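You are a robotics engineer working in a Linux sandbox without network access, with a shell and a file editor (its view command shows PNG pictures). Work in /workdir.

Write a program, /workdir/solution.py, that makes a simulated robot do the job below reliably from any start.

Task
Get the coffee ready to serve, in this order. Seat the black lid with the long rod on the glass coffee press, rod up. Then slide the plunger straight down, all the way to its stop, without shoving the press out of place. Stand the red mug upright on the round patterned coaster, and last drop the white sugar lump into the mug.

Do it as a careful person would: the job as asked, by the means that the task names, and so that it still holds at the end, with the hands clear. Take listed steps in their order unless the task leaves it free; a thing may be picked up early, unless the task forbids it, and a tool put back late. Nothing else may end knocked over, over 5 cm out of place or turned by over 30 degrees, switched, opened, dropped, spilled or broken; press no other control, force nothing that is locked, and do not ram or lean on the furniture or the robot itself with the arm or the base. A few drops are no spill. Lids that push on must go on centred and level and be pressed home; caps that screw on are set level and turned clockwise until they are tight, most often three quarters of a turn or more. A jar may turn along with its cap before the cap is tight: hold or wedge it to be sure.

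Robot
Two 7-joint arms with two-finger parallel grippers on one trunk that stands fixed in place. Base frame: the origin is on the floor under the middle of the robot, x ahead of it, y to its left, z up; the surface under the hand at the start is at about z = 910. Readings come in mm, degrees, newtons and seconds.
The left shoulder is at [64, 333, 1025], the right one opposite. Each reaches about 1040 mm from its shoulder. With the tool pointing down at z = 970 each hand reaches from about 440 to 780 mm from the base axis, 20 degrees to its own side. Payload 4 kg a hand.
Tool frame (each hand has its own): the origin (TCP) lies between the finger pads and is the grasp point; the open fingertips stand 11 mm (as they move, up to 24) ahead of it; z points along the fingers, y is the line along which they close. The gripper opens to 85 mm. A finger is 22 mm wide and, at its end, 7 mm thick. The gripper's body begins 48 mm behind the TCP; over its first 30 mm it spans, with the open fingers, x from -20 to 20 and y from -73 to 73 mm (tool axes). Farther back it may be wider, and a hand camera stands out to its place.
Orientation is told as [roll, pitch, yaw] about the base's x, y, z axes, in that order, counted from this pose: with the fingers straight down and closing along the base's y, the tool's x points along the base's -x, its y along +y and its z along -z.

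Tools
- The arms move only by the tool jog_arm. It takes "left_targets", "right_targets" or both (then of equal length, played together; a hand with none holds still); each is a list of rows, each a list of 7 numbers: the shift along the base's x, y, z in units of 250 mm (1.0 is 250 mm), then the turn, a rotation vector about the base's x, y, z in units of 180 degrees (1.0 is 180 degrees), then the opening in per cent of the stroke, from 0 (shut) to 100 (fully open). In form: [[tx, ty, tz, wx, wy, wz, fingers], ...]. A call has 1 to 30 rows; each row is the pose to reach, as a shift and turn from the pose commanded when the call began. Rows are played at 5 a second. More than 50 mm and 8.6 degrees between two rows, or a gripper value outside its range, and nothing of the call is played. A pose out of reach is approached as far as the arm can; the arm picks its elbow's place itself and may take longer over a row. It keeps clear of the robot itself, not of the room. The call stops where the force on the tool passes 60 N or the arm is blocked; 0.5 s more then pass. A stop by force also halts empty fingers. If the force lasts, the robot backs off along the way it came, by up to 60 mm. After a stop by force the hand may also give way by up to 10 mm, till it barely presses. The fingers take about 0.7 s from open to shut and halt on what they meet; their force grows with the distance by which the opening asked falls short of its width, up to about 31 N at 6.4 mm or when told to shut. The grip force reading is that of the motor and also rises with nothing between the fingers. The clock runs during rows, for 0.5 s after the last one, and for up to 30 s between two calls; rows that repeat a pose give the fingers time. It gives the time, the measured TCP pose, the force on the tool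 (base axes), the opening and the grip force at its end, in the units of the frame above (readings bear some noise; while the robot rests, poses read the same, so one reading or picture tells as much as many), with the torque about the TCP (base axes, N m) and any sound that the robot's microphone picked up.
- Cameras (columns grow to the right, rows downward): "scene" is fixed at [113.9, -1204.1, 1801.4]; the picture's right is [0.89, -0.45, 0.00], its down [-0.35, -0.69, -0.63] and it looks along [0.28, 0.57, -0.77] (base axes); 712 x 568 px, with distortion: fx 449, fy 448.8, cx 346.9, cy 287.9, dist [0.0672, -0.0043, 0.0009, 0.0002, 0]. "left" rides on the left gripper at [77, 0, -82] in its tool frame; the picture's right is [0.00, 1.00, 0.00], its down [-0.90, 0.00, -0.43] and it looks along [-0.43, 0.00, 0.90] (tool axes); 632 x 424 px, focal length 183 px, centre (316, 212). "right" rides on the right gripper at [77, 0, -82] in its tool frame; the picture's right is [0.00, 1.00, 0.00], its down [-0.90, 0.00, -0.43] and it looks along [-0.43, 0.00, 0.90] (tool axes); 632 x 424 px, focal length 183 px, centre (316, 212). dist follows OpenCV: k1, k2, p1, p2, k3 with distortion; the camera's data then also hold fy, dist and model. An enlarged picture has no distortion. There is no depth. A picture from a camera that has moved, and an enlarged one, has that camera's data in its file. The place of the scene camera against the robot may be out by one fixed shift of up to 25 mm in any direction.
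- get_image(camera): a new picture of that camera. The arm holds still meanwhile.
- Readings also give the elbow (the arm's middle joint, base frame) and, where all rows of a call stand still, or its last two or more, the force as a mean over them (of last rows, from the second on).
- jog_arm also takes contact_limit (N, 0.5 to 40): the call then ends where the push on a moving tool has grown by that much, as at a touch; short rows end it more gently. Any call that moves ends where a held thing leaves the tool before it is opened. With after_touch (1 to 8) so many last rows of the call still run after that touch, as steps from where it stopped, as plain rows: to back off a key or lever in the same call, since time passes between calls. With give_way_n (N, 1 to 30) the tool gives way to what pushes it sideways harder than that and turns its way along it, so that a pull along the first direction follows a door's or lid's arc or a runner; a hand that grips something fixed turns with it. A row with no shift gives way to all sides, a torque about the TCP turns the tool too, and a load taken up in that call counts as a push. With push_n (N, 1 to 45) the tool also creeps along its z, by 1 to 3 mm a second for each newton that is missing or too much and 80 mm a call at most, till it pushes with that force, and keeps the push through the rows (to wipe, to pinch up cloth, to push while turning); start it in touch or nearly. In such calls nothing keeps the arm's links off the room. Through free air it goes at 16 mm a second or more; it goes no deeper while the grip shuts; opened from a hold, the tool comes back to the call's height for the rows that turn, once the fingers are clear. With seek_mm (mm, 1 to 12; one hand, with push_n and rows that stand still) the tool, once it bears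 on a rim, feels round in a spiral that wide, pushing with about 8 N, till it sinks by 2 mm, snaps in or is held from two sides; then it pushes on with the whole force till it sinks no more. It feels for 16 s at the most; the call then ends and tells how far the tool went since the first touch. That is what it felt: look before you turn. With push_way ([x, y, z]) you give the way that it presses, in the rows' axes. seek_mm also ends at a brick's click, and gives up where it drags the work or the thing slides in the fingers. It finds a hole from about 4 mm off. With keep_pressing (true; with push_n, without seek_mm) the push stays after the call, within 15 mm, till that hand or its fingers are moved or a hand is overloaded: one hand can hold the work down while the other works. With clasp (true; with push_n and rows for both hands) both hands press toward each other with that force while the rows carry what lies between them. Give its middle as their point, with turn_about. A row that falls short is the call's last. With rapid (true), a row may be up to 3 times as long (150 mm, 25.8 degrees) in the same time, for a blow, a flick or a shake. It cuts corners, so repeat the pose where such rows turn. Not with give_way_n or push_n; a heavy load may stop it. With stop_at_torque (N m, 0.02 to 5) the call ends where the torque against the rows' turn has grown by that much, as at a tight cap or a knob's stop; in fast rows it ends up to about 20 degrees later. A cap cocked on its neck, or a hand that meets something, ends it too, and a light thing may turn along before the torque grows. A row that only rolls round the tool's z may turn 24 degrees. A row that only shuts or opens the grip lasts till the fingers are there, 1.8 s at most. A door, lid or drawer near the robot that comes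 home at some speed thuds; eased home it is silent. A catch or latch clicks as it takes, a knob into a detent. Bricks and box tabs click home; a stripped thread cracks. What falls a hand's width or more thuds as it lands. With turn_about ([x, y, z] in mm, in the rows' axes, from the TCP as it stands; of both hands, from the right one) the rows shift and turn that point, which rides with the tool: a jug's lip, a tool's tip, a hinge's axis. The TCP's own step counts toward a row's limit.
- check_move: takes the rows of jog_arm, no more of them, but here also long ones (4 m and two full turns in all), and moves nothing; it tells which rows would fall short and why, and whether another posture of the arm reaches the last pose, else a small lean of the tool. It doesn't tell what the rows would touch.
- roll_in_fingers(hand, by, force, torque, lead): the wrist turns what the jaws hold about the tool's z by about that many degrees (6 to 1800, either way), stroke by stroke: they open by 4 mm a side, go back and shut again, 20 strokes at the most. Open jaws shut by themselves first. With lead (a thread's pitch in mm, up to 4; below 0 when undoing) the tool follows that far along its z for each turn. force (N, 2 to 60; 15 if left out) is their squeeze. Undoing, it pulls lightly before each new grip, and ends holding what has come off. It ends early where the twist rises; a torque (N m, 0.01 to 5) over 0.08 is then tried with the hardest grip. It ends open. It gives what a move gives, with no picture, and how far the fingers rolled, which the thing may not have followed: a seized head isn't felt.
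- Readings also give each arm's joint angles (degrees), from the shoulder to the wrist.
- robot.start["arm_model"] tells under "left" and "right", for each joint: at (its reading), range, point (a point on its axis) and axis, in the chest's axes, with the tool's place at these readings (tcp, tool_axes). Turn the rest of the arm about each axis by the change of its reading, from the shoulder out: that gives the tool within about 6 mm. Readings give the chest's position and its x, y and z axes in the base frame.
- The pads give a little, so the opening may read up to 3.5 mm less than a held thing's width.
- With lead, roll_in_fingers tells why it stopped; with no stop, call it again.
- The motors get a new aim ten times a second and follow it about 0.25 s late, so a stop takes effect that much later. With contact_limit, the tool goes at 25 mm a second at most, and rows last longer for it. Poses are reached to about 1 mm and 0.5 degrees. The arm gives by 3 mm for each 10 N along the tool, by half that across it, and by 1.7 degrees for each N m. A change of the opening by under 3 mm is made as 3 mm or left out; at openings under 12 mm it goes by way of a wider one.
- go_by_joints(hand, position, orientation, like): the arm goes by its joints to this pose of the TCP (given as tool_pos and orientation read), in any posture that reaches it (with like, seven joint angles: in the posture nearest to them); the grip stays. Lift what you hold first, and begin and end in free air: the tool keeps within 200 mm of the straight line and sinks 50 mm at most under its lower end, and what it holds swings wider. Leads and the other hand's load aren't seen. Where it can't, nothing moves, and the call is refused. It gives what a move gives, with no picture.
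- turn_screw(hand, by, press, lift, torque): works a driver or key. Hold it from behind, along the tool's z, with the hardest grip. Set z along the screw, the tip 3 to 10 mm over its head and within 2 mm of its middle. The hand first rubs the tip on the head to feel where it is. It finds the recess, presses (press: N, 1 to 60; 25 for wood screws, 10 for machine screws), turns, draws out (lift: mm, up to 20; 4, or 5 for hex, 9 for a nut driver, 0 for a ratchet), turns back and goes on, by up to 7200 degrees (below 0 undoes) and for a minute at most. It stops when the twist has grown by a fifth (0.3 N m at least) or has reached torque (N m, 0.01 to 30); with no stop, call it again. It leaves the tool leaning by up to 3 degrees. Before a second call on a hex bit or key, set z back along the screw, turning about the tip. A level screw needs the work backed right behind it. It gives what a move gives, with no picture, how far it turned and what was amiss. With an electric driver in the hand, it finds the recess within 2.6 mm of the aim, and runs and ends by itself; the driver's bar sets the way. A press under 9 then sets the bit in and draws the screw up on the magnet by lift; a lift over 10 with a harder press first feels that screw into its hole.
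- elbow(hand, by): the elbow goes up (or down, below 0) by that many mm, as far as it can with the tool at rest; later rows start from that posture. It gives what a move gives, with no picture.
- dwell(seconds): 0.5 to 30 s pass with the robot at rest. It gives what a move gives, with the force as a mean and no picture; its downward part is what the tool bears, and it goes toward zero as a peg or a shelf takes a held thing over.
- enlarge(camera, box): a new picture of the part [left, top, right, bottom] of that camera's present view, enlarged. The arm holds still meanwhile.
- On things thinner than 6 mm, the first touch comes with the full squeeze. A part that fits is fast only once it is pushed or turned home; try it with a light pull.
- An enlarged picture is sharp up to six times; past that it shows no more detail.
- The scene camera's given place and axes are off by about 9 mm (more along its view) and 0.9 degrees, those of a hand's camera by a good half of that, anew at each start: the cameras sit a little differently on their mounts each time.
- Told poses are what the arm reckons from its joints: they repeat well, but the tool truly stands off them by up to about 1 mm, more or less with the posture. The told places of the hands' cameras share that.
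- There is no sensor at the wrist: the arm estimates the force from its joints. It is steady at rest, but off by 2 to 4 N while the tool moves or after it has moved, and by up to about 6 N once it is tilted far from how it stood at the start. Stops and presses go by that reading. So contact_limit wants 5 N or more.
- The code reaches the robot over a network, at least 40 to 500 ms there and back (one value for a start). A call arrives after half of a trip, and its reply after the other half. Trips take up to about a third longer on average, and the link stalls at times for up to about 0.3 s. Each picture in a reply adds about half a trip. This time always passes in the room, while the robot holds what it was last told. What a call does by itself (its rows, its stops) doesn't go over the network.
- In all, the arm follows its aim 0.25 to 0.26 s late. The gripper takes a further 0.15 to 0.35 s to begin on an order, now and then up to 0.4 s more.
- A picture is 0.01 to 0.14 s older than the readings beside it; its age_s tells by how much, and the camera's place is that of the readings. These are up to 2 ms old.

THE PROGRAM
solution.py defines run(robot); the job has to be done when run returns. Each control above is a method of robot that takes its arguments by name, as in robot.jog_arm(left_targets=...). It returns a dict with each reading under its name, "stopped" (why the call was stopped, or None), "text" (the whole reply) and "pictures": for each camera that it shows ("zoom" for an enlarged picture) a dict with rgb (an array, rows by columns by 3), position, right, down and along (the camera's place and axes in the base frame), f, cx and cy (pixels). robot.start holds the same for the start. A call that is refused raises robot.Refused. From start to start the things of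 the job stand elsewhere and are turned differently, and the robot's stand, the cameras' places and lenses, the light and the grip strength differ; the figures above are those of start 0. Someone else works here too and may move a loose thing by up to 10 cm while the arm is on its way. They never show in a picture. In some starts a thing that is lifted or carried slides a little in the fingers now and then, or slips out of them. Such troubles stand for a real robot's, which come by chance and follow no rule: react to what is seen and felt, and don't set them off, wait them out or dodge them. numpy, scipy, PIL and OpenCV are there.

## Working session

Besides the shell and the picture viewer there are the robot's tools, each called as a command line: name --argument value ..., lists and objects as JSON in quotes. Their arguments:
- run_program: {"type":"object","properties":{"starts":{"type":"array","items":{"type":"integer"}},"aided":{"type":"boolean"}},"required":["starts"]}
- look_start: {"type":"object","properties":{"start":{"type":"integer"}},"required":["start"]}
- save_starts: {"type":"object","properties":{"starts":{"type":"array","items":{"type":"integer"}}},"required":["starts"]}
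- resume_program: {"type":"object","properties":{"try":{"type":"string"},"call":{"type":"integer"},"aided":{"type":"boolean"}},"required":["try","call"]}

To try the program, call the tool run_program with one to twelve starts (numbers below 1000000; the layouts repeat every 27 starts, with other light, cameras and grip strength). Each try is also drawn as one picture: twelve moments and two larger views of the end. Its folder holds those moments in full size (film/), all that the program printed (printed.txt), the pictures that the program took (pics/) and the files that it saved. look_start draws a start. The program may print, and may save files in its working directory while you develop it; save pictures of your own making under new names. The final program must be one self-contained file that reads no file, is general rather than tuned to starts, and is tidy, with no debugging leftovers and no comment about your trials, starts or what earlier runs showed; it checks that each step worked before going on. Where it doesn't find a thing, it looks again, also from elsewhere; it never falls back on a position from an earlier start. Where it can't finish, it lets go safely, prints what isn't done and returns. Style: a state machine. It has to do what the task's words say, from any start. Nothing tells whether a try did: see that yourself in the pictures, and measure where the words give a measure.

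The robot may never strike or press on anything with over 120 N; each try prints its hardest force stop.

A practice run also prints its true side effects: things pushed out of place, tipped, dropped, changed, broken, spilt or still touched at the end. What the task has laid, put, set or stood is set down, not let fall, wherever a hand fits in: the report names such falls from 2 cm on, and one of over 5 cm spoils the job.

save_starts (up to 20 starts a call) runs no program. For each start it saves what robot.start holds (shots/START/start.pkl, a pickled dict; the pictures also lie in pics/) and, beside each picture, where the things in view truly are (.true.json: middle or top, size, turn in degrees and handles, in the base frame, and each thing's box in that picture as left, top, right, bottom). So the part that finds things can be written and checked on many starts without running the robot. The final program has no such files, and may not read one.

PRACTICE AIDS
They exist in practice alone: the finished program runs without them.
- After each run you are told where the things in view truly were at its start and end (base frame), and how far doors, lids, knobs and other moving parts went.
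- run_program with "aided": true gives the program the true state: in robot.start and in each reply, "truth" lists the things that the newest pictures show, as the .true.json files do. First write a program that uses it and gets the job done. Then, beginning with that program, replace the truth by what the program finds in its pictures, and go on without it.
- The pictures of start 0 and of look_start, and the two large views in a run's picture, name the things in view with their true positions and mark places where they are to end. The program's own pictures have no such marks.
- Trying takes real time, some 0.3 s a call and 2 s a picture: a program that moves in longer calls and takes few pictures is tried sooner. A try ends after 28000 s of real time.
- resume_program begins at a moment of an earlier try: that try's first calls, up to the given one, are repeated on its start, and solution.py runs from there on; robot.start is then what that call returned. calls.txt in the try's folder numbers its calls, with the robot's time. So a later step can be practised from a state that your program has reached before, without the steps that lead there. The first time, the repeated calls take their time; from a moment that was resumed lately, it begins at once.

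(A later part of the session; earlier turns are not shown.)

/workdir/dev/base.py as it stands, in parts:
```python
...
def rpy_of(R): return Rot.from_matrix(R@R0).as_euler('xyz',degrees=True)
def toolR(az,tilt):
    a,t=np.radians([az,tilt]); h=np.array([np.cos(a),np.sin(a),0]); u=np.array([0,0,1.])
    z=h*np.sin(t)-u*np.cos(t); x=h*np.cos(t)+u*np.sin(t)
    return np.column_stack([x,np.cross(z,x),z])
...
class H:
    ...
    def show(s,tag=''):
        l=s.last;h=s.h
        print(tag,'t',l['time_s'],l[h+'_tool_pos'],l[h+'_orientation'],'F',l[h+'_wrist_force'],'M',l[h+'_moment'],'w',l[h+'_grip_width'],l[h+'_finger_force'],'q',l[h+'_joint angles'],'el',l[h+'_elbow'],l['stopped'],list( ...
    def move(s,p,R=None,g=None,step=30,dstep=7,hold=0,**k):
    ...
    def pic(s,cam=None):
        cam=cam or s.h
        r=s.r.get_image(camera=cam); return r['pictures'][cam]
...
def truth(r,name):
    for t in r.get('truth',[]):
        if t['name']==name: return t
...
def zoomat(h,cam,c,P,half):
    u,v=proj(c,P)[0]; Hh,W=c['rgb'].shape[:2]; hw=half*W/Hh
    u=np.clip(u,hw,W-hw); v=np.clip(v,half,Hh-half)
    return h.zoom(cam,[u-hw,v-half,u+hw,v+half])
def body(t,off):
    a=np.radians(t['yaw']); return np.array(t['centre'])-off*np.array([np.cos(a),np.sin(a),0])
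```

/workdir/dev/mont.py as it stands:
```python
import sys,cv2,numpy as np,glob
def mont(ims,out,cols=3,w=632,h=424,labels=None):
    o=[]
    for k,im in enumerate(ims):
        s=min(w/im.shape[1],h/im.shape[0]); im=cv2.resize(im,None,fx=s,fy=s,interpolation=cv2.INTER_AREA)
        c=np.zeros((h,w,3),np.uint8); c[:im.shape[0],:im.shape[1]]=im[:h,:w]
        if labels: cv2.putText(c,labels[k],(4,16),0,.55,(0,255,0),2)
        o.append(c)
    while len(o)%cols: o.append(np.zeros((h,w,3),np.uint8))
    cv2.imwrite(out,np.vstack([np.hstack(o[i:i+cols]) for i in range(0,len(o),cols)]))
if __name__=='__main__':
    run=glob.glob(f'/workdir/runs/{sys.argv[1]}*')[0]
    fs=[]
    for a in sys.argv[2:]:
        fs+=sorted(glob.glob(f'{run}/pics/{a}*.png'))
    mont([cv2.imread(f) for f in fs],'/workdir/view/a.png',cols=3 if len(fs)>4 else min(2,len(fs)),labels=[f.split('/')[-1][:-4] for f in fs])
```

View /workdir/view/a.png

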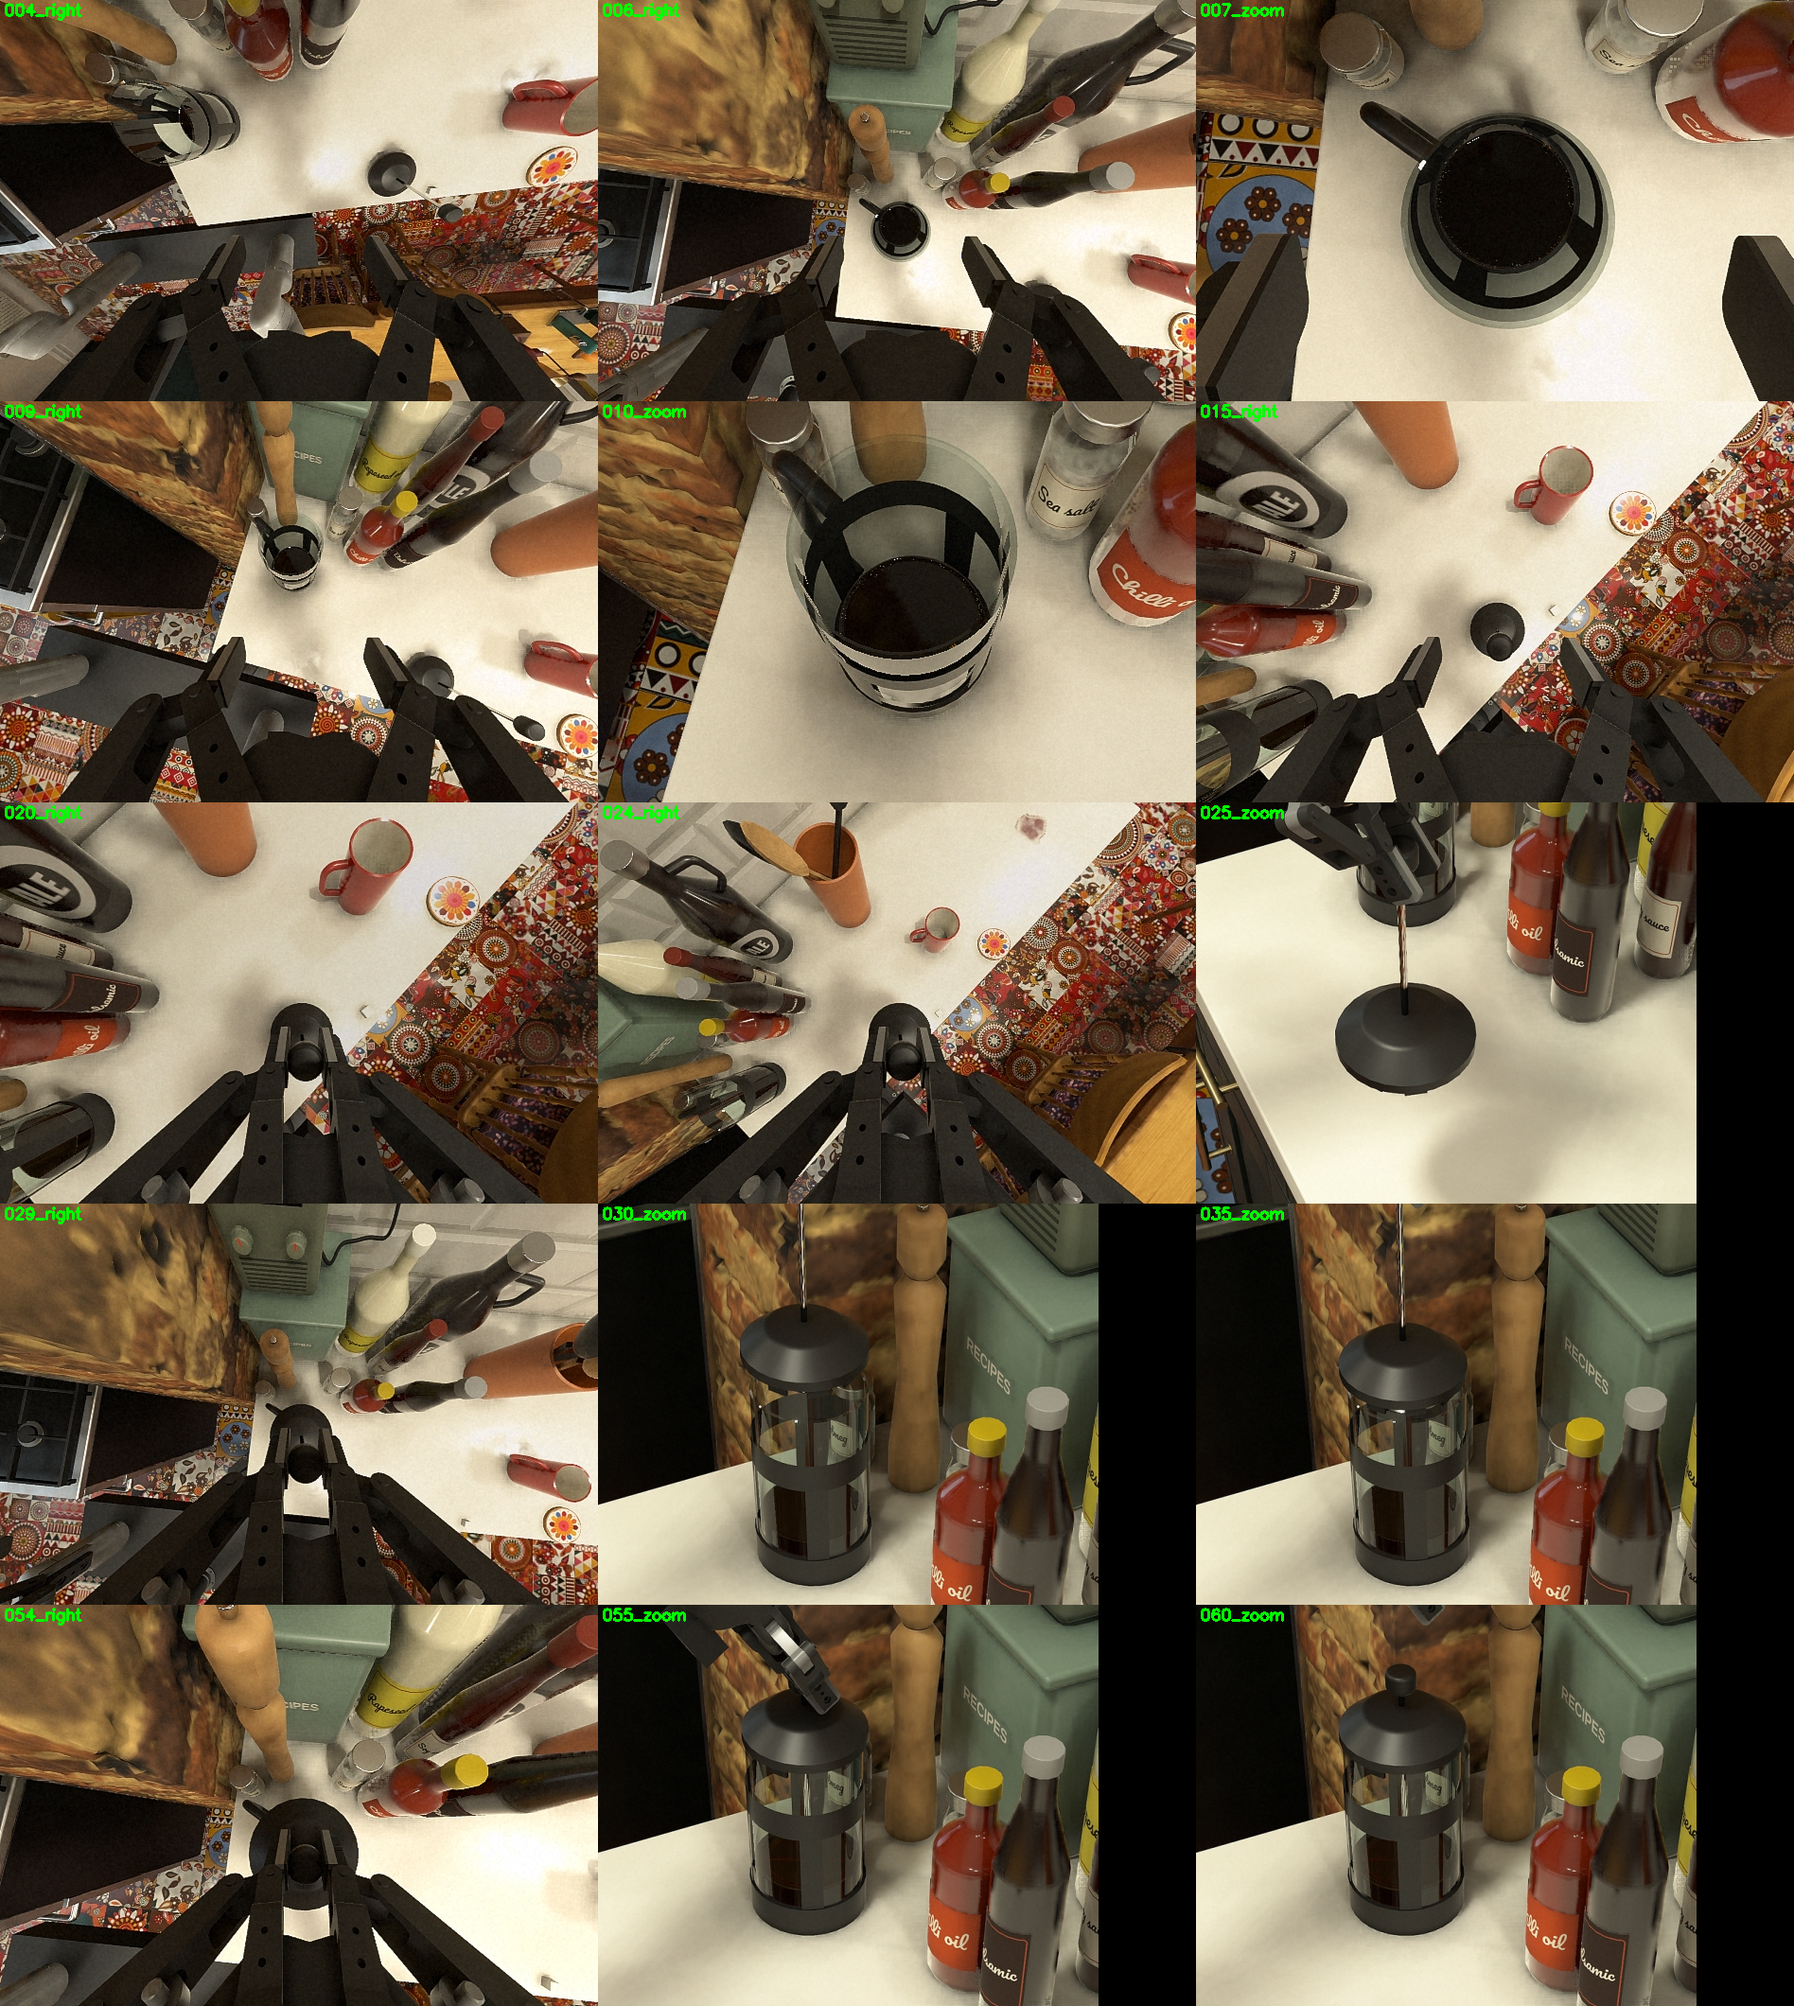

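```bash
cd /workdir; cat >> dev/base.py <<'E'
from scipy.optimize import least_squares
class Kin:
    def __init__(s,start,hand):
        m=start['arm_model'][hand]; c=np.array(start['chest position'])
        s.at=np.array(m['at']); s.pt=np.array(m['point'])+c; s.ax=np.array(m['axis']); s.ax/=np.linalg.norm(s.ax,axis=1)[:,None]
        s.tcp=np.array(m['tcp'])+c; s.R=np.array(m['tool_axes']).T; s.rng=np.array(m['range'])
    def fk(s,q):
        Rs=Rot.from_rotvec(s.ax*np.radians(q-s.at)[:,None]).as_matrix()
        R=np.eye(3); t=np.zeros(3); pts=[]
        for i in range(7):
            pts.append(R@s.pt[i]+t)
            t=t+R@(s.pt[i]-Rs[i]@s.pt[i]); R=R@Rs[i]
        return R@s.tcp+t,R@s.R,np.array(pts)
    def ik(s,p,R,q0):
        def res(q):
            P,Q,pts=s.fk(q)
            return np.r_[P-p,300*Rot.from_matrix(Q@R.T).as_rotvec(),.02*q[2],0.002*q[4]]
        r=least_squares(res,np.clip(q0,s.rng[:,0]+3,s.rng[:,1]-3),bounds=(s.rng[:,0]+2,s.rng[:,1]-2))
        return r.x,np.linalg.norm(r.fun[:6])
E
cat > dev/e3.py <<'E'
def run(robot):
    s=robot.start
    lid=np.array(truth(s,'cafetiere lid')['centre']); press=body(truth(s,'cafetiere'),24.5)
    mug=body(truth(s,'mug'),19.5); co=np.array(truth(s,'coaster')['centre']); su=np.array(truth(s,'sugar lump')['centre'])
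    hand='right' if lid[1]<0 else 'left'
    h=H(robot,hand); S=np.array([64,-333 if hand=='right' else 333,1025.]); K=Kin(s,hand)
    sc=s['pictures']['scene']
    az=lambda p: np.degrees(np.arctan2(p[1]-S[1],p[0]-S[0]))
    h.move([480,S[1]-(120 if hand=='right' else 0),1205])
    p=h.p; R=toolR(az(p),20); q0=np.array(h.last[hand+'_joint angles']); q0[[2,4,6]]=0; q0[0]=az(p)*(1 if hand=='right' else -1)
    q,e=K.ik(p,R,q0); print(q,e)
    h.last=robot.go_by_joints(hand=hand,position=p.tolist(),orientation=rpy_of(R).tolist(),like=q.tolist()); h.show('gbj')
    h.pic()
    ap=az(press); al=az(lid)
    h.move([press[0],press[1],1200],toolR(ap,30)); c=h.pic(); zoomat(h,hand,c,press,70)
    h.move([lid[0],lid[1],1160],toolR(al,30)); c=h.pic()
    h.move([lid[0],lid[1],1092],g=60);
    h.move(h.p,g=0,hold=4); c=h.pic()
    h.move([lid[0],lid[1],1275],hold=3);  zoomat(h,'scene',sc,h.p-[0,0,90],70)
    h.move([press[0],press[1],1275],toolR(ap,30),hold=3); h.move([press[0],press[1],1275],toolR(ap,30),hold=3); c=h.pic()
    for i in range(12):
        r=h.move(h.p-[0,0,4],step=2,hold=2,contact_limit=30)
    r=h.move([press[0],press[1],1160],step=5,contact_limit=25)
    h.move(h.p+[0,0,1],g=60,hold=4)
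    kz=h.p[2]+5
    h.move(h.p+[0,0,50]); h.move(h.p,g=0,hold=4)
    R=h.R; tip=24*R[:,2]-11*R[:,0]
    h.move(np.array([press[0],press[1],kz+10])-tip); h.pic()
    for i in range(20):
        r=h.move(h.p-[0,0,8 if i<6 else 3],step=2,hold=2,contact_limit=20)
        if r['stopped'] or r[hand+'_wrist_force'][2]>25: break
    c=h.pic(); zoomat(h,'scene',sc,[press[0],press[1],1050],60)
    h.move(h.p+[0,0,80],g=100); c=h.pic(); zoomat(h,'scene',sc,[press[0],press[1],1050],60)
    h.move([mug[0],mug[1],1150],toolR(40,30))
    R=toolR(45,58); b=np.array([np.cos(np.radians(45)),np.sin(np.radians(45)),0])
    h.move(np.array([mug[0],mug[1],1100])-60*b,R); h.pic()
    h.move(np.array([mug[0],mug[1],1030])-60*b,R); h.pic()
    h.move(np.array([mug[0],mug[1],1030]),R); h.pic()
    h.move(np.array([mug[0],mug[1],987]),R,step=5,contact_limit=8); h.pic()
    h.move(h.p,g=0,hold=4); h.pic()
    h.move(h.p+[0,0,25],hold=3); h.pic(); zoomat(h,'scene',sc,h.p,70)
    h.move([co[0]-150,co[1]+0,1015],toolR(15,58),hold=3); h.pic()
    h.move([co[0],co[1],1015],toolR(az(co),58),hold=3); h.pic()
    h.move([co[0],co[1],980],step=3,contact_limit=8)
    h.move(h.p,g=100,hold=4); h.pic()
    R=h.R
    h.move(h.p-80*R[:,2]+[0,0,30]); h.pic()
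    R=toolR(-24,45); tip=23*R[:,2]-11*R[:,0]
    h.move(su+[0,0,80]-tip,R,g=50); c=h.pic(); zoomat(h,hand,c,su,50)
    h.move(su+[0,0,-10]-tip,R,step=4,contact_limit=6)
    h.move(h.p+[0,0,1.5],g=0,hold=4);h.pic()
    h.move(h.p+[0,0,110]);h.pic()
    R=toolR(az(co),56); tip=23*R[:,2]-11*R[:,0]
    h.move(np.array([co[0],co[1],1030])-tip,R); h.pic()
    h.move(np.array([co[0]+8,co[1],996])-tip,R,step=4,contact_limit=6); h.pic()
    h.move(h.p,g=35,hold=4); h.pic()
    h.move(h.p+[-60,0,80]); h.pic()
    h.move(h.p+[-100,0,100]); h.pic()
E
cat dev/base.py dev/e3.py > solution.py
```

```text
(no output)
```

run_program --starts '[24]' --aided true

```text
start 24: the program ran to its end; ended at 142 s after 93 calls; force stops 0; side effects: none; picture: runs/005_start24/film.png
truly, at the start (base frame, mm): cafetiere lid middle [758.0, 283.0, 930.0], turned 163.0 degrees; cafetiere middle [321.0, 477.0, 992.0], turned 150.0 degrees; cafetiere plunger middle [758.0, 283.0, 1002.0], slid to 0.5 (shut 0.0, open 130.0); mug middle [522.0, 350.0, 955.0], turned -126.0 degrees; coaster middle [1027.0, 357.0, 913.0], turned 129.0 degrees; sugar lump middle [830.0, 422.0, 916.0], turned 66.0 degrees; pepper mill head middle [292.0, 588.0, 1144.0], turned to 0.0 degrees (shut 0.0, open 360.0); radio tuning knob middle [313.0, 686.0, 1206.0], turned to 0.0 degrees (shut 0.0, open 180.0); pepper mill middle [292.0, 588.0, 1012.0], turned 0.0 degrees; radio volume knob middle [251.0, 686.0, 1206.0], turned to 0.0 degrees (shut 0.0, open 140.0); spice jar middle [243.0, 550.0, 952.0], turned 0.0 degrees; oil bottle middle [477.0, 550.0, 1005.0], turned 0.0 degrees; spice jar middle [412.0, 580.0, 975.0], turned 0.0 degrees; vinegar bottle middle [552.0, 550.0,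 1042.0], turned 0.0 degrees; radio middle [282.0, 730.0, 1235.0], turned 0.0 degrees; recipe tin lid middle [307.0, 735.0, 1098.0], turned 0.0 degrees
truly, at the end (base frame, mm): cafetiere lid middle [362.0, 473.0, 1083.0], turned -166.0 degrees; cafetiere middle [339.0, 483.0, 992.0], turned 152.0 degrees; cafetiere plunger middle [362.0, 473.0, 1026.0], slid to 130.0 (shut 0.0, open 130.0); mug middle [979.0, 360.0, 961.0], turned -167.0 degrees; coaster middle [1028.0, 357.0, 913.0], turned 129.0 degrees; sugar lump middle [830.0, 422.0, 916.0], turned 66.0 degrees; cooking spoon middle [817.0, 627.0, 1053.0], turned -178.0 degrees; cooking spoon middle [814.0, 652.0, 1049.0], turned 177.0 degrees; cooking spoon middle [869.0, 666.0, 1051.0], turned 0.0 degrees; utensil crock middle [842.0, 650.0, 995.0], turned 0.0 degrees; vinegar bottle middle [552.0, 550.0, 1042.0], turned 0.0 degrees
truly, parts that move: cafetiere plunger slides from 0 (shut) to 130 (open) mm: 0.5 at the start, 0.4 to 130 on the way, 130 at the end; pepper mill head turns from 0 (shut) to 360 (open) degrees: 0 at the start, 0 to 0 on the way, 0 at the end; radio tuning knob turns from 0 (shut) to 180 (open) degrees: 0 at the start, 0 to 0 on the way, 0 at the end; radio volume knob turns from 0 (shut) to 140 (open) degrees: 0 at the start, 0 to 0 on the way, 0 at the end; pan drawer slides from 0 (shut) to 400 (open) mm: 0 at the start, 0 to 0 on the way, 0 at the end; narrow drawer slides from 0 (shut) to 400 (open) mm: 0 at the start, 0 to 0 on the way, 0 at the end; baking drawer slides from 0 (shut) to 400 (open) mm: 0 at the start, 0 to 0 on the way, 0 at the end
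0.2, 0.22] w 85.3 0.2 q [-12.0, 63.7, -42.2, 39.6, 69.8, 31.7, -37.7] el [425.9, 415.1, 1214.9] None []
move t 119.1 [924.6, 357.5, 1102.8] [-1.5, 59.1, -176.0] F [-1.4, -2.6, 0.0] M [0.55, -0.1, 0.26] w 85.3 0.1 q [-16.3, 49.7, -40.3, 56.8, 69.1, 31.4, -46.0] el [363.1, 426.1, 1299.9] None []
move t 121.2 [866.4, 395.3, 1053.6] [-2.8, 50.5, 166.3] F [-1.2, -3.1, -0.6] M [0.61, -0.31, 0.02] w 42.0 0.1 q [-35.8, 55.6, -64.2, 63.4, 58.5, 36.3, -11.1] el [334.1, 539.1, 1267.0] stopped in row 5 (left hand): the arm was blocked (upper arm on something outside); the commanded pose is now the measured one []
move t 124.6 [871.0, 375.9, 1042.5] [-3.5, 50.0, 163.1] F [-1.6, -2.9, -0.4] M [0.45, -0.38, 0.33] w 42.0 0.0 q [-34.1, 56.9, -64.1, 62.6, 57.8, 36.2, -8.5] el [343.9, 534.0, 1259.1] stopped in row 6 (left hand): the arm was blocked (upper arm on something outside); the commanded pose is now the measured one []
move t 126.4 [871.0, 375.6, 1044.0] [-3.4, 50.0, 163.2] F [-1.6, -3.0, -0.2] M [0.49, -0.38, 0.25] w 0.0 32.3 q [-34.1, 56.8, -64.2, 62.5, 57.6, 36.3, -8.3] el [343.8, 533.0, 1260.0] None []
move t 129.1 [870.9, 376.8, 1153.8] [-3.4, 50.1, 163.2] F [-1.3, -4.0, 0.0] M [0.41, -0.28, 0.43] w 0.0 32.7 q [-30.4, 53.2, -70.0, 46.8, 52.0, 52.0, 0.7] el [343.2, 507.0, 1281.9] None []
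move t 131.3 [973.3, 364.6, 1091.0] [-1.9, 54.6, 175.6] F [-1.6, -4.0, 0.6] M [0.54, -0.28, 0.3] w 0.0 32.7 q [-15.2, 62.7, -56.3, 31.2, 58.3, 44.0, -10.8] el [416.0, 435.2, 1222.0] stopped in row 6 (left hand): the arm was blocked (upper arm on something outside); the commanded pose is now the measured one []
move t 133.9 [984.4, 365.5, 1095.4] [-3.0, 56.5, 175.7] F [-2.4, -2.9, 0.5] M [0.45, -0.28, 0.38] w 0.0 33.3 q [-13.7, 63.4, -54.5, 29.2, 58.7, 42.4, -11.6] el [420.9, 427.1, 1217.8] stopped in row 8 (left hand): the arm was blocked (upper arm on something outside); the commanded pose is now the measured one []
move t 136.7 [984.1, 366.9, 1095.3] [-3.1, 56.4, 175.7] F [-2.0, -2.8, -0.8] M [0.47, -0.4, 0.3] w 30.0 0.0 q [-13.9, 63.3, -54.5, 29.3, 58.6, 42.3, -11.6] el [421.1, 428.1, 1217.9] None []
move t 138.8 [924.2, 367.2, 1174.9] [-3.0, 56.4, 175.7] F [-1.1, -3.2, -0.3] M [0.5, -0.18, 0.38] w 30.0 0.1 q [-19.4, 51.9, -54.7, 40.7, 55.6, 45.0, -15.7] el [367.0, 446.1, 1287.9] None []
move t 141.1 [823.9, 367.2, 1275.1] [-3.1, 56.4, 175.7] F [-1.0, -2.8, -0.4] M [0.46, -0.24, 0.34] w 30.0 0.0 q [-29.0, 37.6, -60.9, 51.7, 50.3, 50.7, -17.5] el [277.1, 460.1, 1360.9] None []
```

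```bash
cd /workdir; sed -e 's/M \[[^]]*\] //' -e 's/None \[\]//' -e 's/move t//' -e 's/, /,/g' -e 's/; the commanded.*//' runs/005_start24/printed.txt | cut -c1-230 | head -62;  ls runs/005_start24/pics/*.png | xargs -n1 basename | tr '\n' ' '
```

```text
 2.0 [480.4,332.9,1204.7] [0.0,0.1,0.0] F [-0.2,-0.5,0.3] w 85.3 0.0 q [-144.6,-30.2,-97.9,56.4,-33.2,114.9,-149.9] el [230.1,194.1,1384.9] 
[-7.82107826e-01  5.70457470e-01 -4.08243471e-05  8.03036589e+01
 -2.78043617e-01  7.91268567e+01  8.05287611e-01] 2.9753923792097727e-07
gbj t 10.5 [480.4,332.8,1205.0] [0.1,20.1,-179.8] F [-0.1,-2.0,0.1] w 85.3 0.0 q [-19.1,1.0,-18.7,79.9,0.2,79.0,0.3] el [63.0,337.1,1445.8] 
 13.1 [342.0,464.5,1198.9] [0.0,29.9,-154.7] F [-0.1,-0.9,-0.6] w 85.3 0.1 q [-29.8,-21.2,-1.8,102.0,-2.1,69.3,2.9] el [-75.0,259.0,1417.0] 
 18.6 [757.8,283.7,1161.8] [0.0,29.8,175.6] F [-0.9,-2.3,-0.1] w 85.3 0.1 q [-5.3,35.9,-22.5,44.5,16.6,71.8,-6.4] el [303.0,358.2,1367.0] 
 21.1 [759.3,282.1,1090.8] [0.0,29.8,175.6] F [-1.1,-1.8,0.9] w 51.2 0.1 q [-6.7,35.5,-21.8,58.5,16.8,58.6,-8.6] el [300.0,363.9,1369.0] 
 23.4 [759.2,282.2,1090.9] [-0.1,29.8,175.6] F [-1.0,-1.7,1.0] w 23.2 40.9 q [-6.7,35.4,-21.8,58.5,16.8,58.6,-8.6] el [300.0,363.9,1369.0] 
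 26.7 [755.9,283.3,1255.8] [-0.2,30.5,175.5] F [-1.1,-1.6,-0.5] w 23.2 41.3 q [3.1,46.3,-18.3,3.3,17.6,100.0,0.1] el [362.9,319.0,1317.1] 
 32.1 [342.9,464.5,1274.8] [-0.2,30.0,-154.7] F [-0.6,-0.7,-1.2] w 23.2 40.5 q [-29.5,-18.4,-1.9,86.2,-1.6,82.2,2.0] el [-58.0,269.0,1424.0] 
 33.6 [341.4,464.4,1275.5] [-0.2,30.1,-154.7] F [-0.5,-0.4,-0.8] w 23.2 40.8 q [-29.5,-18.5,-1.8,86.2,-1.6,82.3,2.1] el [-59.0,268.9,1424.0] 
 35.6 [341.8,464.4,1271.1] [-0.2,30.1,-154.7] F [-1.3,-0.7,0.0] w 23.2 40.4 q [-29.5,-18.7,-1.8,87.1,-1.6,81.6,2.1] el [-60.0,268.1,1423.1] 
 37.1 [341.8,465.0,1267.4] [-0.2,30.1,-154.7] F [-1.7,-1.6,-0.1] w 23.2 40.5 q [-29.4,-18.9,-1.7,87.9,-1.6,80.9,2.2] el [-61.1,268.1,1422.9] 
 38.7 [342.0,464.9,1263.5] [-0.2,30.1,-154.7] F [-0.5,-1.3,-0.5] w 23.2 40.8 q [-29.4,-19.0,-1.7,88.8,-1.6,80.2,2.2] el [-61.8,267.0,1421.8] 
 40.3 [342.2,465.1,1259.0] [-0.2,30.1,-154.7] F [-0.5,-1.2,-0.2] w 23.2 40.6 q [-29.4,-19.2,-1.7,89.7,-1.6,79.5,2.2] el [-62.9,267.1,1422.1] 
 41.8 [342.0,464.9,1255.0] [-0.2,30.1,-154.7] F [0.3,-1.0,-1.0] w 23.2 40.7 q [-29.4,-19.4,-1.7,90.6,-1.6,78.8,2.2] el [-65.0,266.0,1421.9] 
 43.4 [341.8,465.0,1251.1] [-0.2,30.1,-154.7] F [-0.2,-1.0,-0.8] w 23.2 41.0 q [-29.4,-19.6,-1.7,91.4,-1.6,78.1,2.3] el [-66.0,265.0,1420.8] 
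 44.9 [341.5,464.4,1246.9] [-0.2,30.1,-154.7] F [-1.6,-0.7,0.0] w 23.2 41.2 q [-29.3,-19.8,-1.7,92.4,-1.6,77.4,2.2] el [-67.1,265.1,1421.1] 
 46.5 [341.4,464.5,1243.4] [-0.1,30.0,-154.7] F [-0.9,-1.1,0.9] w 23.2 40.7 q [-29.3,-19.9,-1.6,93.0,-1.6,76.9,2.3] el [-67.9,263.9,1420.0] 
 48.0 [341.4,465.0,1241.3] [0.0,30.2,-154.7] F [-0.6,-1.2,3.7] w 23.2 40.9 q [-29.3,-20.1,-1.5,93.7,-1.7,76.3,2.4] el [-68.9,263.9,1419.9] 
 49.6 [341.6,465.3,1237.7] [0.0,30.2,-154.6] F [-0.7,-0.6,4.3] w 23.2 40.9 q [-29.3,-20.3,-1.4,94.4,-1.8,75.6,2.4] el [-70.1,263.1,1418.8] 
 51.2 [341.2,464.8,1233.3] [0.3,30.1,-154.5] F [0.1,-0.9,3.9] w 23.2 40.6 q [-29.2,-20.3,-1.2,95.2,-2.0,75.1,2.5] el [-70.1,263.1,1418.8] 
 52.7 [341.5,464.8,1229.4] [0.3,30.0,-154.5] F [0.3,-1.8,4.0] w 23.2 40.4 q [-29.2,-20.5,-1.2,96.0,-2.0,74.4,2.5] el [-71.0,263.1,1419.0] 
 56.3 [342.2,464.5,1160.0] [0.3,30.0,-154.5] F [-0.3,-0.4,4.1] w 23.2 40.7 q [-28.8,-21.8,-1.2,109.5,-2.0,62.3,2.6] el [-80.0,258.9,1415.1] 
 59.1 [342.1,464.6,1158.8] [0.3,30.0,-154.5] F [-0.6,-1.3,0.5] w 51.7 0.1 q [-28.8,-21.8,-1.2,109.7,-2.0,62.1,2.6] el [-80.0,258.9,1415.1] 
 60.2 [342.2,464.9,1208.9] [0.3,30.0,-154.6] F [-0.4,-1.6,-0.4] w 51.7 0.1 q [-28.5,-20.9,-0.9,100.0,-1.8,70.9,2.3] el [-75.0,263.1,1418.0] 
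 62.6 [342.3,465.0,1208.6] [0.3,30.0,-154.5] F [-0.6,-1.7,-0.5] w 0.0 21.7 q [-28.5,-20.9,-0.9,100.1,-1.8,70.9,2.3] el [-75.0,263.1,1418.0] 
 63.5 [339.8,463.3,1199.7] [0.3,30.0,-154.6] F [-0.2,-1.2,1.2] w 0.0 21.9 q [-28.5,-21.6,-1.0,102.1,-1.8,69.5,2.3] el [-78.8,261.1,1416.0] 
 65.9 [340.0,463.5,1193.1] [0.3,30.1,-154.6] F [0.1,0.2,3.1] w 0.0 30.9 q [-28.4,-21.7,-1.0,103.4,-1.8,68.3,2.3] el [-78.8,261.1,1416.0] 
 67.8 [339.9,463.5,1185.2] [0.3,30.1,-154.6] F [0.6,-0.5,3.0] w 0.0 30.9 q [-28.4,-21.9,-0.9,105.0,-1.8,66.8,2.3] el [-80.9,260.2,1414.9] 
 69.8 [339.9,463.3,1177.3] [0.3,30.1,-154.6] F [0.5,-0.7,4.4] w 0.0 31.2 q [-28.4,-22.0,-0.9,106.5,-1.8,65.5,2.3] el [-80.9,260.2,1414.9] 
 71.8 [339.9,463.4,1169.3] [0.3,30.1,-154.6] F [-0.4,-0.2,2.8] w 0.0 30.4 q [-28.3,-22.1,-0.9,108.0,-1.8,64.1,2.4] el [-82.1,259.8,1414.9] 
 73.8 [339.8,463.5,1161.2] [0.3,30.1,-154.6] F [0.2,-1.0,3.6] w 0.0 30.5 q [-28.3,-22.2,-0.9,109.5,-1.8,62.6,2.4] el [-83.0,259.1,1414.0] 
 75.7 [340.0,463.4,1153.9] [0.3,30.1,-154.6] F [0.0,-1.0,4.1] w 0.0 31.1 q [-28.3,-22.3,-0.9,110.9,-1.8,61.3,2.4] el [-83.0,259.1,1414.0] 
 77.3 [339.9,463.4,1150.9] [0.3,30.1,-154.6] F [0.0,-1.0,4.7] w 0.0 31.5 q [-28.3,-22.3,-0.9,111.5,-1.8,60.7,2.4] el [-83.0,259.1,1414.0] 
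 78.8 [340.0,463.3,1147.7] [0.3,30.1,-154.6] F [0.2,-1.1,4.0] w 0.0 30.7 q [-28.2,-22.3,-0.9,112.0,-1.8,60.2,2.4] el [-83.0,259.1,1414.0] 
 80.4 [339.7,463.4,1146.9] [0.2,30.3,-154.6] F [-1.0,-1.4,7.9] w 0.0 30.5 q [-28.2,-22.4,-0.9,112.3,-1.8,59.8,2.4] el [-84.0,259.0,1413.8] 
 82.0 [339.7,463.3,1146.8] [0.2,30.5,-154.6] F [-1.7,-1.8,11.2] w 0.0 31.2 q [-28.2,-22.5,-0.9,112.5,-1.8,59.6,2.4] el [-84.9,259.0,1413.0] 
 83.5 [339.6,463.3,1146.7] [0.2,30.7,-154.6] F [-2.6,-2.2,16.3] w 0.0 30.9 q [-28.2,-22.7,-0.9,112.7,-1.8,59.2,2.4] el [-86.1,257.9,1413.0] 
 85.1 [339.5,463.2,1146.6] [0.2,31.0,-154.6] F [-3.3,-2.5,21.2] w 0.0 30.5 q [-28.2,-22.8,-0.8,113.0,-1.8,58.9,2.4] el [-87.2,258.1,1413.1] 
 86.6 [339.4,463.2,1146.5] [0.2,31.2,-154.6] F [-4.1,-2.7,26.1] w 0.0 30.9 q [-28.2,-23.0,-0.8,113.2,-1.8,58.6,2.4] el [-87.1,257.1,1412.2] 
 89.3 [339.2,463.4,1211.6] [0.2,30.1,-154.5] F [-1.2,-1.9,-1.5] w 84.8 0.0 q [-27.8,-21.4,-0.7,99.9,-1.3,71.5,1.7] el [-78.1,263.2,1416.0] 
 92.6 [534.1,365.7,1149.3] [-0.1,29.7,-140.3] F [-0.6,0.0,-0.5] w 84.8 0.1 q [-20.0,9.0,-35.4,86.9,31.0,69.8,-60.8] el [116.1,356.8,1441.1] 
 94.4 [490.8,323.5,1100.4] [0.4,58.1,-134.4] F [0.5,-1.3,-1.3] w 84.8 0.1 q [12.4,9.0,-28.8,116.5,68.5,71.9,-120.0] el [122.9,323.1,1440.9] 
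 96.3 [491.2,323.1,1029.9] [0.4,58.0,-134.8] F [-0.3,-0.8,-0.4] w 84.8 0.1 q [15.2,16.9,-27.7,124.0,75.8,70.0,-135.6] el [177.1,305.1,1428.0] 
 98.2 [533.5,366.5,1029.9] [-0.1,58.0,-134.9] F [-1.1,-1.2,-1.0] w 84.8 0.0 q [8.2,17.9,-23.6,121.6,81.5,63.0,-131.2] el [186.9,318.0,1426.0] 
 101.2 [533.7,365.5,986.9] [-0.1,58.0,-135.0] F [-0.4,-1.7,-0.7] w 84.8 0.0 q [10.0,23.8,-22.3,124.9,87.4,63.5,-141.4] el [225.9,307.0,1410.9] 
 103.7 [533.5,365.4,987.3] [0.0,58.0,-134.9] F [-0.5,-1.9,-0.4] w 81.2 40.2 q [10.0,23.7,-22.4,124.9,87.3,63.5,-141.4] el [225.0,307.1,1411.0] 
 105.7 [533.6,365.2,1012.5] [0.0,58.0,-134.9] F [-1.9,-1.6,-3.9] w 81.2 40.9 q [9.3,20.2,-22.8,123.1,83.9,63.1,-135.5] el [202.0,312.9,1421.2] 
 110.2 [876.9,357.2,1014.7] [-0.1,58.2,-165.1] F [-1.2,-2.1,-3.7] w 81.2 40.7 q [-7.0,45.5,-21.1,74.9,90.1,27.3,-88.9] el [355.9,372.0,1321.0] 
 112.6 [985.9,359.2,1022.9] [-0.5,57.9,-175.4] F [-2.0,-3.1,-3.8] w 81.2 40.5 q [-12.8,63.3,-42.6,42.2,70.2,31.6,-39.1] el [423.1,420.1,1218.0] stopped in row 6 (left hand): the arm was blocked (upper arm on something outside)
 114.8 [993.1,362.1,1030.3] [-1.5,59.0,-176.0] F [-1.0,-3.5,-3.3] w 81.2 39.8 q [-12.0,63.8,-42.0,40.1,69.9,31.6,-38.2] el [425.9,415.1,1214.9] stopped in row 6 (left hand): the arm was blocked (upper arm on something outside)
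 117.0 [994.0,363.2,1034.3] [-1.6,59.2,-176.1] F [-0.5,-3.0,-1.0] w 85.3 0.2 q [-12.0,63.7,-42.2,39.6,69.8,31.7,-37.7] el [425.9,415.1,1214.9] 
 119.1 [924.6,357.5,1102.8] [-1.5,59.1,-176.0] F [-1.4,-2.6,0.0] w 85.3 0.1 q [-16.3,49.7,-40.3,56.8,69.1,31.4,-46.0] el [363.1,426.1,1299.9] 
 121.2 [866.4,395.3,1053.6] [-2.8,50.5,166.3] F [-1.2,-3.1,-0.6] w 42.0 0.1 q [-35.8,55.6,-64.2,63.4,58.5,36.3,-11.1] el [334.1,539.1,1267.0] stopped in row 5 (left hand): the arm was blocked (upper arm on something outside)
 124.6 [871.0,375.9,1042.5] [-3.5,50.0,163.1] F [-1.6,-2.9,-0.4] w 42.0 0.0 q [-34.1,56.9,-64.1,62.6,57.8,36.2,-8.5] el [343.9,534.0,1259.1] stopped in row 6 (left hand): the arm was blocked (upper arm on something outside)
 126.4 [871.0,375.6,1044.0] [-3.4,50.0,163.2] F [-1.6,-3.0,-0.2] w 0.0 32.3 q [-34.1,56.8,-64.2,62.5,57.6,36.3,-8.3] el [343.8,533.0,1260.0] 
 129.1 [870.9,376.8,1153.8] [-3.4,50.1,163.2] F [-1.3,-4.0,0.0] w 0.0 32.7 q [-30.4,53.2,-70.0,46.8,52.0,52.0,0.7] el [343.2,507.0,1281.9] 
 131.3 [973.3,364.6,1091.0] [-1.9,54.6,175.6] F [-1.6,-4.0,0.6] w 0.0 32.7 q [-15.2,62.7,-56.3,31.2,58.3,44.0,-10.8] el [416.0,435.2,1222.0] stopped in row 6 (left hand): the arm was blocked (upper arm on something outside)
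 133.9 [984.4,365.5,1095.4] [-3.0,56.5,175.7] F [-2.4,-2.9,0.5] w 0.0 33.3 q [-13.7,63.4,-54.5,29.2,58.7,42.4,-11.6] el [420.9,427.1,1217.8] stopped in row 8 (left hand): the arm was blocked (upper arm on something outside)
 136.7 [984.1,366.9,1095.3] [-3.1,56.4,175.7] F [-2.0,-2.8,-0.8] w 30.0 0.0 q [-13.9,63.3,-54.5,29.3,58.6,42.3,-11.6] el [421.1,428.1,1217.9] 
 138.8 [924.2,367.2,1174.9] [-3.0,56.4,175.7] F [-1.1,-3.2,-0.3] w 30.0 0.1 q [-19.4,51.9,-54.7,40.7,55.6,45.0,-15.7] el [367.0,446.1,1287.9] 
000_left.png 000_right.png 000_scene.png 004_left.png 006_left.png 007_zoom.png 010_left.png 013_left.png 016_zoom.png 020_left.png 043_left.png 061_left.png 062_zoom.png 064_left.png 065_zoom.png 069_left.png 071_left.png 074_left.png 076_left.png 079_left.png 081_left.png 082_zoom.png 085_left.png 087_left.png 091_left.png 093_left.png 095_left.png 096_zoom.png 100_left.png 102_left.png 105_left.png 107_left.png 109_left.png 112_left.png 114_left.png 
```

View /workdir/runs/005_start24/film.png

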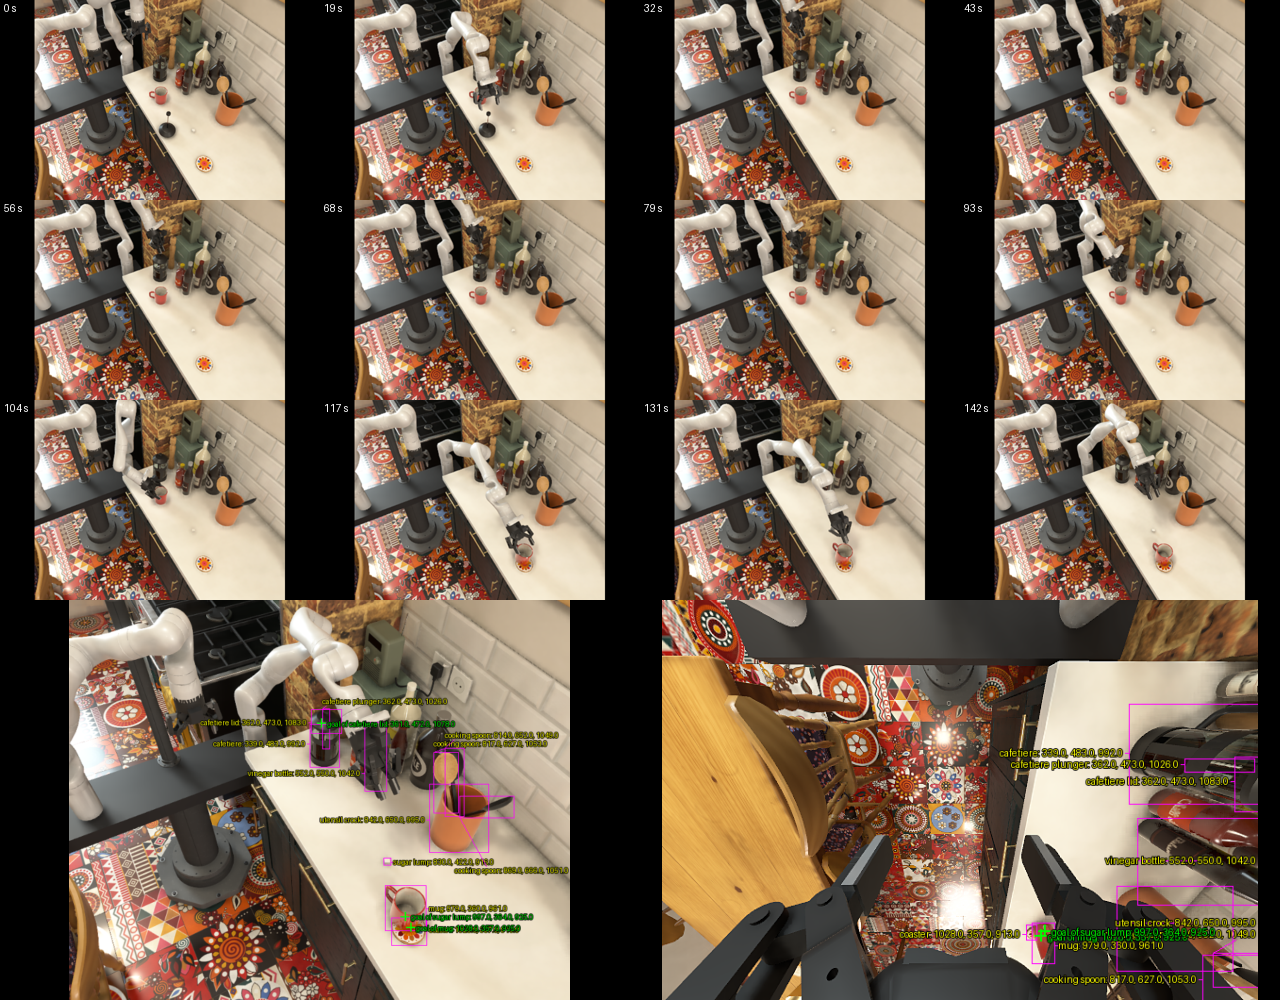

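```bash
cd /workdir; ls runs/005_start24/film; python3 - <<'E'
import cv2,glob,sys
sys.path.insert(0,'dev')
from mont import mont
fs=sorted(glob.glob('runs/005_start24/film/*.png'))
ims=[cv2.imread(f) for f in fs]; print(ims[0].shape)
mont([cv2.resize(ims[i][0:300,100:480],None,fx=1.6,fy=1.6,interpolation=cv2.INTER_CUBIC) for i in (8,9,10)],'view/a.png',w=608,h=480)
E
```

```text
00_0s.png
01_19s.png
02_32s.png
03_43s.png
04_56s.png
05_68s.png
06_79s.png
07_93s.png
08_104s.png
09_117s.png
10_131s.png
11_142s.png
(400, 640, 3)
```

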